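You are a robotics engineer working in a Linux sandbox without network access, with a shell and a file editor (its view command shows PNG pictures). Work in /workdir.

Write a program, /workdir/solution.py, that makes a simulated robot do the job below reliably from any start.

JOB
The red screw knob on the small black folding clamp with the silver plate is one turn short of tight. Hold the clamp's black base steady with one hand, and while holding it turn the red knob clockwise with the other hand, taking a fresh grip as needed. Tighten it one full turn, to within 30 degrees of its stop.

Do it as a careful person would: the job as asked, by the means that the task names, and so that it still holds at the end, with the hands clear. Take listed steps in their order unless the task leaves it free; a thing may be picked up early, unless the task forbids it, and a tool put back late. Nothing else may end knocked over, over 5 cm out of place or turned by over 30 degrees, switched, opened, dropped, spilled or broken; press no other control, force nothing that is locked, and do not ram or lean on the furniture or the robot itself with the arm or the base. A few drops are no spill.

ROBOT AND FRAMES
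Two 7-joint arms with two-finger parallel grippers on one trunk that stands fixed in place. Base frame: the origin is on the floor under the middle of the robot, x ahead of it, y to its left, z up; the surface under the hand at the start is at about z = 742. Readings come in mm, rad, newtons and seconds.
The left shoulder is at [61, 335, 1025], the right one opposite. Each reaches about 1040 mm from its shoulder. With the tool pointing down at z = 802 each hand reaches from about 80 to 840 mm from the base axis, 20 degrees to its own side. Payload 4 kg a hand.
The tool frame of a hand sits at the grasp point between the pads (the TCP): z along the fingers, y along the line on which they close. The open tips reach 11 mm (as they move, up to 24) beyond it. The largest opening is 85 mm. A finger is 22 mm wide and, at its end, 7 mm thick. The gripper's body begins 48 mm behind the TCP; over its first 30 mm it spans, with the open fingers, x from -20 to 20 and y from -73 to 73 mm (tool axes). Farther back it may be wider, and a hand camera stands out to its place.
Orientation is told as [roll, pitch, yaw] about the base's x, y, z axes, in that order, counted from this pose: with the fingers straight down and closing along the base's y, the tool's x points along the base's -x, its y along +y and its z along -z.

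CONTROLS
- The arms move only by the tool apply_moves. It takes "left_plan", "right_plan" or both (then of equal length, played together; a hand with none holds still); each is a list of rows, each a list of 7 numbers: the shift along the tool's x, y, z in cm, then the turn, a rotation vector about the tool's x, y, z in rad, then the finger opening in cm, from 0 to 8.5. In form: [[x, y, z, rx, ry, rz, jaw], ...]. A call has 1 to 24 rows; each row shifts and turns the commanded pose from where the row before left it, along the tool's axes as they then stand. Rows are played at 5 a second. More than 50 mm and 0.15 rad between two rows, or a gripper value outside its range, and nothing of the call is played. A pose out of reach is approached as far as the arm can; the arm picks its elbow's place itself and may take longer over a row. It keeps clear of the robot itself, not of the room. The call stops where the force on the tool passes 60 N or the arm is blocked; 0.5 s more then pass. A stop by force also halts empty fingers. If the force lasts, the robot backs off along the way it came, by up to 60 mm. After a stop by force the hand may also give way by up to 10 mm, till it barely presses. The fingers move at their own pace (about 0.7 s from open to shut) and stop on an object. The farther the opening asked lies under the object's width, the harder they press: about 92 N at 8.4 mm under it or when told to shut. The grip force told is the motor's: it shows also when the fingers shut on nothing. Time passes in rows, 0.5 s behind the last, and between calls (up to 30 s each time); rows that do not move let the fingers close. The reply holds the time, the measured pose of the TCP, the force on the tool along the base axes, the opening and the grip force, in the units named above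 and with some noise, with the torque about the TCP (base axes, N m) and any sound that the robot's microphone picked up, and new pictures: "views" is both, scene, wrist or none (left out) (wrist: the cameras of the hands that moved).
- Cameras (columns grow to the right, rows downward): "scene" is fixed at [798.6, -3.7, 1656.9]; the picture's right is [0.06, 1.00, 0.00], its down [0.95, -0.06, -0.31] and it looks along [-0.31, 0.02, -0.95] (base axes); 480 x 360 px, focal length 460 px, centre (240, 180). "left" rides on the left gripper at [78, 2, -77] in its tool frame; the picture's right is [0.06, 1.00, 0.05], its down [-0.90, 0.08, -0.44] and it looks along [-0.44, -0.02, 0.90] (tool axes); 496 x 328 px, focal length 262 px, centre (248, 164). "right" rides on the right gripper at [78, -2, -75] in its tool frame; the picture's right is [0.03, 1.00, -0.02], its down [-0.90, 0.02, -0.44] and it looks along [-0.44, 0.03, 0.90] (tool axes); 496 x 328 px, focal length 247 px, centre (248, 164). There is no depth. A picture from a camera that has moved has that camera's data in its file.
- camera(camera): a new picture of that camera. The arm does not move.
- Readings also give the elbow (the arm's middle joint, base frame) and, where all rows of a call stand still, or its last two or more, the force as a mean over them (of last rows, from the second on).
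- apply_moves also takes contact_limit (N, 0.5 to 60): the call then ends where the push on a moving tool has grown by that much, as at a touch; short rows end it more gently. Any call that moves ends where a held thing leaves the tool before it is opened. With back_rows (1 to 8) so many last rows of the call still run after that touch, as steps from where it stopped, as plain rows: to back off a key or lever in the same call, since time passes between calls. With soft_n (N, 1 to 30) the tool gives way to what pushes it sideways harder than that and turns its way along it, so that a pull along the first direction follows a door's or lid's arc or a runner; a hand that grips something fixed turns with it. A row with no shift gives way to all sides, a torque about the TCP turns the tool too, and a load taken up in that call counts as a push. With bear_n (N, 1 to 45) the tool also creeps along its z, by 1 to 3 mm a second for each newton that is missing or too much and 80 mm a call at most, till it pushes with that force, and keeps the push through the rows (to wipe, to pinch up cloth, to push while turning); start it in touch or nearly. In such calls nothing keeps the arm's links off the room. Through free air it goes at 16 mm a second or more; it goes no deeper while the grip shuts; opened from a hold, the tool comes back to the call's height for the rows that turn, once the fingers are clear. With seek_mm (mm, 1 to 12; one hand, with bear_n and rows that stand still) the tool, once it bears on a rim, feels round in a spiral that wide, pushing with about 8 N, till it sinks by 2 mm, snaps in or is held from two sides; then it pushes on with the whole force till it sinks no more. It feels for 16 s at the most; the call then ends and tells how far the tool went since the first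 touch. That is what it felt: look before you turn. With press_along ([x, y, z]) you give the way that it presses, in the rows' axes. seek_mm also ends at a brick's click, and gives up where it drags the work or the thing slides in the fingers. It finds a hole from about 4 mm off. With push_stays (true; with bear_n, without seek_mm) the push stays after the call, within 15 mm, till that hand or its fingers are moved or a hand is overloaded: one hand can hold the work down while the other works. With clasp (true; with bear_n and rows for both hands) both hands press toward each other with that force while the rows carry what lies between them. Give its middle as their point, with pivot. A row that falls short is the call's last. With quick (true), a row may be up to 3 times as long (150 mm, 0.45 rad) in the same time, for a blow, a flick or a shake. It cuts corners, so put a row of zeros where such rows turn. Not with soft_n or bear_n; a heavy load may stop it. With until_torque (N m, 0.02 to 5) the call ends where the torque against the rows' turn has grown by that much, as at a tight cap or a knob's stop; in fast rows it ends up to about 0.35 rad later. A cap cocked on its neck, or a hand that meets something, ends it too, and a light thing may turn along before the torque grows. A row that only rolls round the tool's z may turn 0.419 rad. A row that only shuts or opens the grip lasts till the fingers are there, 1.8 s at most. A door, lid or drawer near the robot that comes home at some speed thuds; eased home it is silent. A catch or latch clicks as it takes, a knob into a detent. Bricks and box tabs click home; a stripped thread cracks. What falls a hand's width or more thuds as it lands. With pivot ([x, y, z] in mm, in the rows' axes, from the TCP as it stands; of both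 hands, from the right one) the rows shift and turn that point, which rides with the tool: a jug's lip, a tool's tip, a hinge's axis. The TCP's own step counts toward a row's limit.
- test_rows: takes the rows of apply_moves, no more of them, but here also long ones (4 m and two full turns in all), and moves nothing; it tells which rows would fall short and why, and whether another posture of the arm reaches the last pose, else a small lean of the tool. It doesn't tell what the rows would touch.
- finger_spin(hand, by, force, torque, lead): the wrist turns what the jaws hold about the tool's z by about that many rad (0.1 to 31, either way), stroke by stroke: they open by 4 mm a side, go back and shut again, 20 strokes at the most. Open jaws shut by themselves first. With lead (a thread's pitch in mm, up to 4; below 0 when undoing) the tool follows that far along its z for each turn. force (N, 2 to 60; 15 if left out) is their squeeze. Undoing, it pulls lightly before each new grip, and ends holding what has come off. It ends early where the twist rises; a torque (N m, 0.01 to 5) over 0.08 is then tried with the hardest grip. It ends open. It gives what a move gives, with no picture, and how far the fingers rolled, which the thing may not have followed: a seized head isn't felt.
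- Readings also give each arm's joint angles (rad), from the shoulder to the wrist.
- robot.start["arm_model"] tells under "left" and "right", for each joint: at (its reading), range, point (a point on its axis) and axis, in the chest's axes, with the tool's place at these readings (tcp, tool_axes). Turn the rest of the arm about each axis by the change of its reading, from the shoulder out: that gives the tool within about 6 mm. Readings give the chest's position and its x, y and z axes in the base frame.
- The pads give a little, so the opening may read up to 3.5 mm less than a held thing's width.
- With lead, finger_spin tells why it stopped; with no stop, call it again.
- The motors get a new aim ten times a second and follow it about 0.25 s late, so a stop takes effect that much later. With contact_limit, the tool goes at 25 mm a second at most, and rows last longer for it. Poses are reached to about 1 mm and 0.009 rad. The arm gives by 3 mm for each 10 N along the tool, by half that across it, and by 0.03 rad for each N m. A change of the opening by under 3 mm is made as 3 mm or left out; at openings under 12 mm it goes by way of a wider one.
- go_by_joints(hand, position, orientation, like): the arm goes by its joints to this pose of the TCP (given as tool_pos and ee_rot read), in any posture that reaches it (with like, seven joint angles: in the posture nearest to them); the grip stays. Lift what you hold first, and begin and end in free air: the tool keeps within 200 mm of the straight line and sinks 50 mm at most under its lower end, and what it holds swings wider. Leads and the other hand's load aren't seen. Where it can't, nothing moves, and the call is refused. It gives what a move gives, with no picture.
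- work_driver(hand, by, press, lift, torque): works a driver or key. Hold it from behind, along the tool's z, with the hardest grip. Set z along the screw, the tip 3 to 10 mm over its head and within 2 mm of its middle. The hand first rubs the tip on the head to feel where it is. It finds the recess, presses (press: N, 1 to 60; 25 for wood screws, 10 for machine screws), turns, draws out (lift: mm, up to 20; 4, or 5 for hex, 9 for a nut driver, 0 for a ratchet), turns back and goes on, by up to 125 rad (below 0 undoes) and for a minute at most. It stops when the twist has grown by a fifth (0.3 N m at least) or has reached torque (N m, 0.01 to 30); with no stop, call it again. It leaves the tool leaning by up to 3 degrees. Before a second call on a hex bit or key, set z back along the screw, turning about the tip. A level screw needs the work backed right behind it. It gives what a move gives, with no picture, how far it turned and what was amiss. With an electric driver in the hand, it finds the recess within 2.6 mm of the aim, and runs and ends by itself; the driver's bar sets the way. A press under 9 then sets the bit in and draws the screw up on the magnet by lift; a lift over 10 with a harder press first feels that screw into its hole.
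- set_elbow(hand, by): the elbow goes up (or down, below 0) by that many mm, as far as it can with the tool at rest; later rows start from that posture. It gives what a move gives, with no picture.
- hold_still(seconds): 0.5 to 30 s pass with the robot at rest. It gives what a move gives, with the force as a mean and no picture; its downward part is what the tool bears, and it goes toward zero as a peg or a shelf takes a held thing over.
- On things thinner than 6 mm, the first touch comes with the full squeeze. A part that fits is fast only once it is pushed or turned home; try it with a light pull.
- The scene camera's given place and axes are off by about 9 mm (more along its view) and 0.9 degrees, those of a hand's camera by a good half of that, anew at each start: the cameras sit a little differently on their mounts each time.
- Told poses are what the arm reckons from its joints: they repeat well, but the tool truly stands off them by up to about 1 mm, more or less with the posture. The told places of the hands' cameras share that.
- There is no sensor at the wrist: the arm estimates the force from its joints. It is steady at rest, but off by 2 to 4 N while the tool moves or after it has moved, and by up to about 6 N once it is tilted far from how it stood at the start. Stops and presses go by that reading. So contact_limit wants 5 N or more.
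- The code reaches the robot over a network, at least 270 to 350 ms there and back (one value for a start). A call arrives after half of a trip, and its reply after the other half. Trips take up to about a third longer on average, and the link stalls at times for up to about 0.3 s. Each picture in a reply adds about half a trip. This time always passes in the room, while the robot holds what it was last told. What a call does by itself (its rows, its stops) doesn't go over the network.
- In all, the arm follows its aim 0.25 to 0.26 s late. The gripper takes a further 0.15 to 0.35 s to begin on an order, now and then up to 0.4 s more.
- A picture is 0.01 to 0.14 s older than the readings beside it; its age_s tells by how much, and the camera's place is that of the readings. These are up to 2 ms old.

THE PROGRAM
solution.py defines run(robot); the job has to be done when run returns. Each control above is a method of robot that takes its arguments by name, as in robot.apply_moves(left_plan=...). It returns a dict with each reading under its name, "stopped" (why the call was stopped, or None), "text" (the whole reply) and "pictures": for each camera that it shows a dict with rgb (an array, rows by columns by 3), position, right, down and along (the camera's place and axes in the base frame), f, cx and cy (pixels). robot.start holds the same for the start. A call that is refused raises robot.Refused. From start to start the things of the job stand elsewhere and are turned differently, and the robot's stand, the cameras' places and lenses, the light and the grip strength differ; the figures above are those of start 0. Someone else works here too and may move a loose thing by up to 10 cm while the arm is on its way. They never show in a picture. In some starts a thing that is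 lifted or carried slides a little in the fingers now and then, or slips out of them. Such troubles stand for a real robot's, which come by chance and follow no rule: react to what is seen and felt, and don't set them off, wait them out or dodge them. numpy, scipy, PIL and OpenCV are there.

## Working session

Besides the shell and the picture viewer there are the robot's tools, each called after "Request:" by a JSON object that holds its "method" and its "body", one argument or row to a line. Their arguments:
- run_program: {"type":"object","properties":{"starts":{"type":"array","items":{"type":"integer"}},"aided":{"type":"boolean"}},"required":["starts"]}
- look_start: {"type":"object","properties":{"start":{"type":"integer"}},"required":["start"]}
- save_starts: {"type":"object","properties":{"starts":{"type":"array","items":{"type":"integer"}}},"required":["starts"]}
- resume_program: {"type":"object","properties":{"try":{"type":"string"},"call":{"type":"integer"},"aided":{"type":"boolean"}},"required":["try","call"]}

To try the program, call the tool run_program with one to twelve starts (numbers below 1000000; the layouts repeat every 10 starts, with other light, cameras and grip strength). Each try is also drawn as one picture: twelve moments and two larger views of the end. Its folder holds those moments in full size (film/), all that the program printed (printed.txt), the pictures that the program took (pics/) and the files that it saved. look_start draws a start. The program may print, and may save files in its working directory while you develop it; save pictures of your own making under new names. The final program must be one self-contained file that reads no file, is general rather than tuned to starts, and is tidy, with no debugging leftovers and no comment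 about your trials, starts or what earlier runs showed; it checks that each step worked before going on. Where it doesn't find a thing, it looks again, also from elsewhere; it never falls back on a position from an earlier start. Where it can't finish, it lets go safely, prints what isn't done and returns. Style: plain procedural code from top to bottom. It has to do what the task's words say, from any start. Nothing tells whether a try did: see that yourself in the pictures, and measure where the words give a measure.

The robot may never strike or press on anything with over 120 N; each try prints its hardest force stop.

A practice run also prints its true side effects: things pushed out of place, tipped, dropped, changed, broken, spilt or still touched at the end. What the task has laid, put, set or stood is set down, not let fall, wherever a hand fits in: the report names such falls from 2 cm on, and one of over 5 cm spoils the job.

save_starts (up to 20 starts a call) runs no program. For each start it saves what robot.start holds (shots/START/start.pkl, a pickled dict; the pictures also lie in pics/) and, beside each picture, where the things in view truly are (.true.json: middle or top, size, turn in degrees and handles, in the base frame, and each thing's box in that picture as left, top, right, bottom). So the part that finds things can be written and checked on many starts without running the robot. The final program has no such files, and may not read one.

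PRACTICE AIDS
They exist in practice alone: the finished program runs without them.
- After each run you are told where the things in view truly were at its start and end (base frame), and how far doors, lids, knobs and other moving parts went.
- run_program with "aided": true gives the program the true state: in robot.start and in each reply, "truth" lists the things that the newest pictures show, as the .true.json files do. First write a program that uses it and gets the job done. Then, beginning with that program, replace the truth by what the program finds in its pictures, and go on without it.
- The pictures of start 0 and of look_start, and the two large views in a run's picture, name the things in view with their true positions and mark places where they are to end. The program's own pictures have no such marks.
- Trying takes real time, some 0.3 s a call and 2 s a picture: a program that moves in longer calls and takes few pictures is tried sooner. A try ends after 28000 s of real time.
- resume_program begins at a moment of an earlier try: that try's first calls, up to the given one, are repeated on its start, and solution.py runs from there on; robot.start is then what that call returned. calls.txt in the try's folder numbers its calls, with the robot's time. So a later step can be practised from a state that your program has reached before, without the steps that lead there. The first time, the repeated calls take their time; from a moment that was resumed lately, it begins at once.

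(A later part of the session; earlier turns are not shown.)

View /workdir/dev/hold2.png

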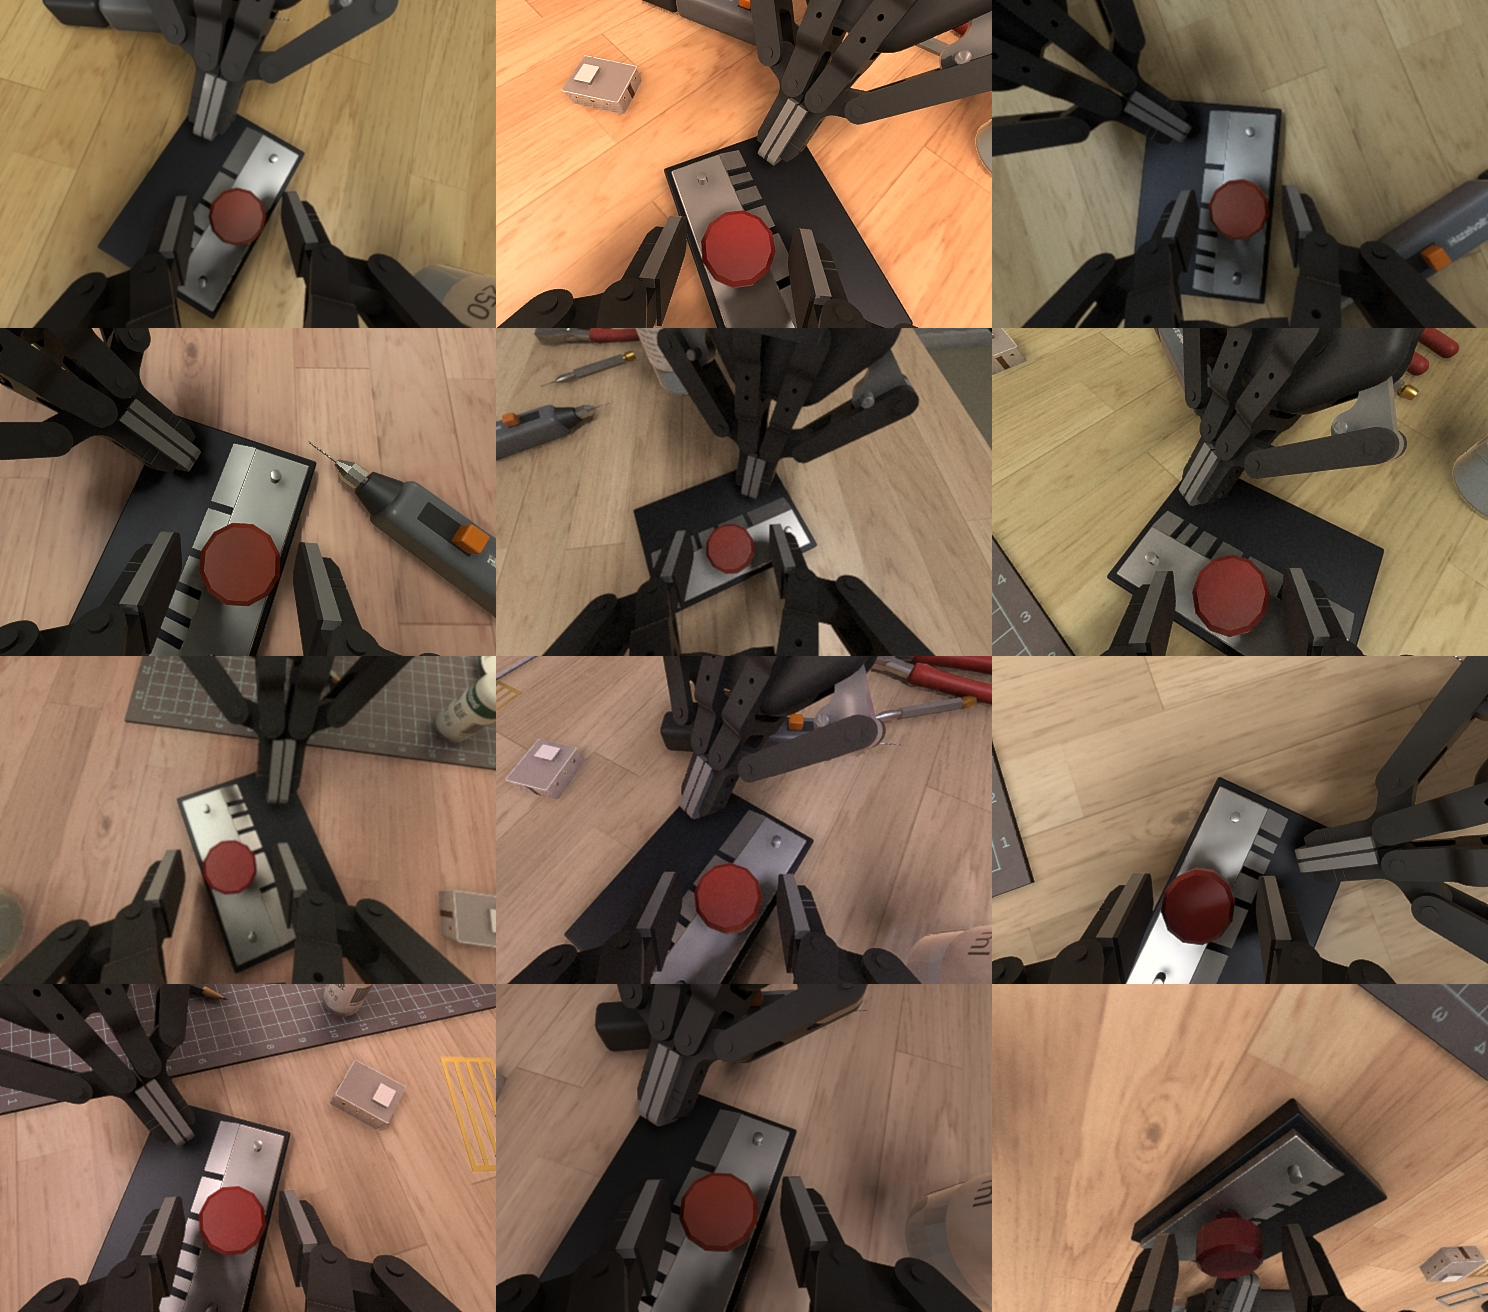

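View /workdir/runs/014_start41110/film.png

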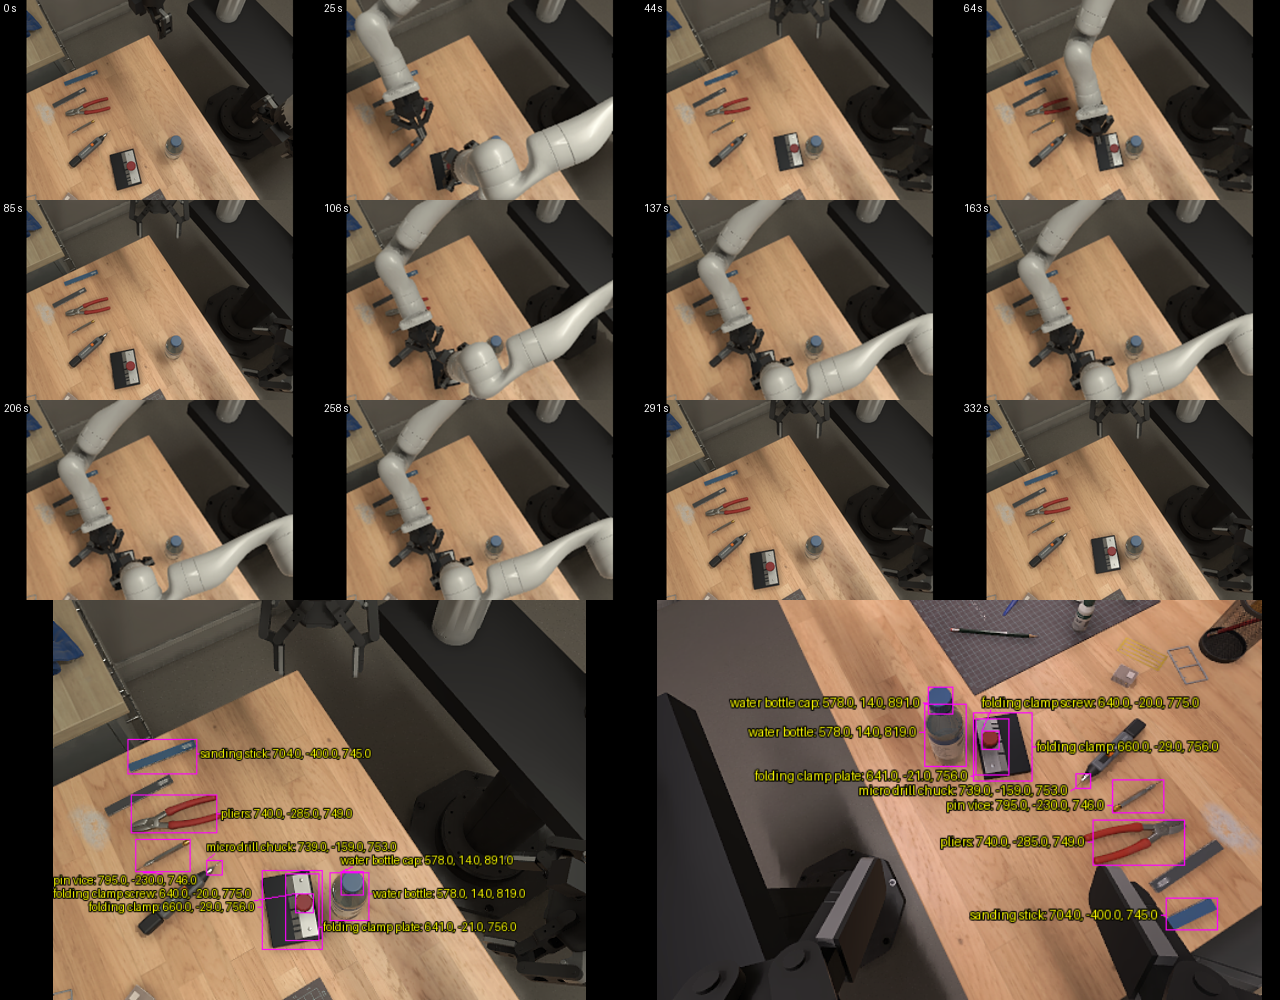

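```bash
cd /workdir && d=runs/014_start41110; ls $d/film; ls $d/pics/*.png | tr '\n' ' '; echo; grep -n "push_stays\|bear_n" $d/calls.txt | cut -c1-200; python - <<'E'
import cv2,glob,numpy as np
d='runs/014_start41110'
fs=sorted(glob.glob(d+'/pics/*_left.png'))
sel=[f for f in fs if 50<=int(f.split('/')[-1][:3])<=80][:6]
print(sel)
ims=[cv2.imread(f) for f in sel]
film=sorted(glob.glob(d+'/film/*.png'))[6:9]
for f in film:
    i=cv2.imread(f); h,w=i.shape[:2]
    c=i[int(h*0.6):,int(w*0.15):int(w*0.6)]
    ims.append(cv2.resize(c,(496,328),interpolation=cv2.INTER_CUBIC))
while len(ims)%3: ims.append(np.zeros_like(ims[0]))
cv2.imwrite('dev/hold3.png',np.vstack([np.hstack(ims[k:k+3]) for k in range(0,len(ims),3)]))
E
```

```text
00_0s.png
01_25s.png
02_44s.png
03_64s.png
04_85s.png
05_106s.png
06_137s.png
07_163s.png
08_206s.png
09_258s.png
10_291s.png
11_332s.png
runs/014_start41110/pics/000_left.png runs/014_start41110/pics/000_right.png runs/014_start41110/pics/000_scene.png runs/014_start41110/pics/004_scene.png runs/014_start41110/pics/005_left.png runs/014_start41110/pics/006_right.png runs/014_start41110/pics/010_left.png runs/014_start41110/pics/011_right.png runs/014_start41110/pics/014_left.png runs/014_start41110/pics/015_right.png runs/014_start41110/pics/017_left.png runs/014_start41110/pics/018_right.png runs/014_start41110/pics/028_scene.png runs/014_start41110/pics/029_left.png runs/014_start41110/pics/030_right.png runs/014_start41110/pics/033_left.png runs/014_start41110/pics/034_right.png runs/014_start41110/pics/036_left.png runs/014_start41110/pics/037_right.png runs/014_start41110/pics/040_left.png runs/014_start41110/pics/041_right.png runs/014_start41110/pics/057_scene.png runs/014_start41110/pics/058_left.png runs/014_start41110/pics/059_right.png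 runs/014_start41110/pics/063_left.png runs/014_start41110/pics/064_right.png runs/014_start41110/pics/067_left.png runs/014_start41110/pics/068_right.png runs/014_start41110/pics/070_left.png runs/014_start41110/pics/071_right.png runs/014_start41110/pics/078_left.png runs/014_start41110/pics/080_left.png runs/014_start41110/pics/083_left.png runs/014_start41110/pics/085_left.png runs/014_start41110/pics/087_left.png runs/014_start41110/pics/090_left.png runs/014_start41110/pics/092_left.png runs/014_start41110/pics/098_left.png runs/014_start41110/pics/105_left.png runs/014_start41110/pics/112_left.png runs/014_start41110/pics/118_left.png runs/014_start41110/pics/124_left.png runs/014_start41110/pics/131_left.png runs/014_start41110/pics/137_left.png runs/014_start41110/pics/143_left.png runs/014_start41110/pics/148_left.png runs/014_start41110/pics/154_left.png runs/014_start41110/pics/160_left.png runs/014_start41110/pics/166_left.png runs/014_start41110/pics/182_scene.png runs/014_start41110/pics/183_left.png runs/014_start41110/pics/184_right.png runs/014_start41110/pics/186_left.png runs/014_start41110/pics/187_right.png runs/014_start41110/pics/189_left.png runs/014_start41110/pics/190_right.png runs/014_start41110/pics/192_left.png runs/014_start41110/pics/193_right.png runs/014_start41110/pics/207_scene.png runs/014_start41110/pics/208_left.png runs/014_start41110/pics/209_right.png 
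['runs/014_start41110/pics/058_left.png', 'runs/014_start41110/pics/063_left.png', 'runs/014_start41110/pics/067_left.png', 'runs/014_start41110/pics/070_left.png', 'runs/014_start41110/pics/078_left.png', 'runs/014_start41110/pics/080_left.png']
```

View /workdir/dev/hold3.png

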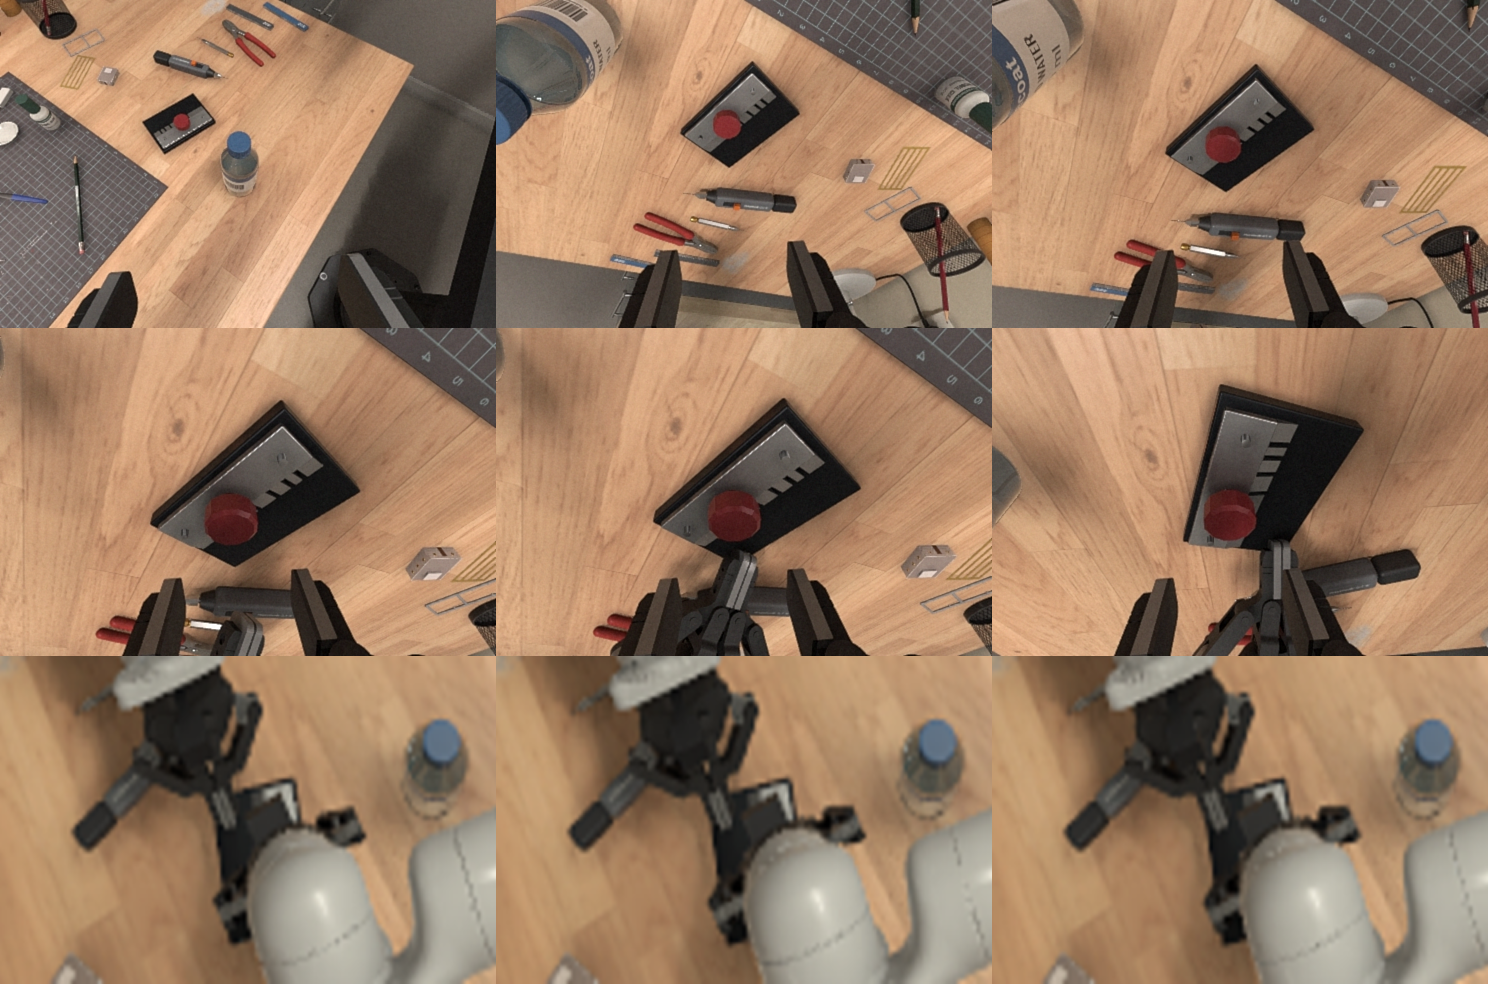

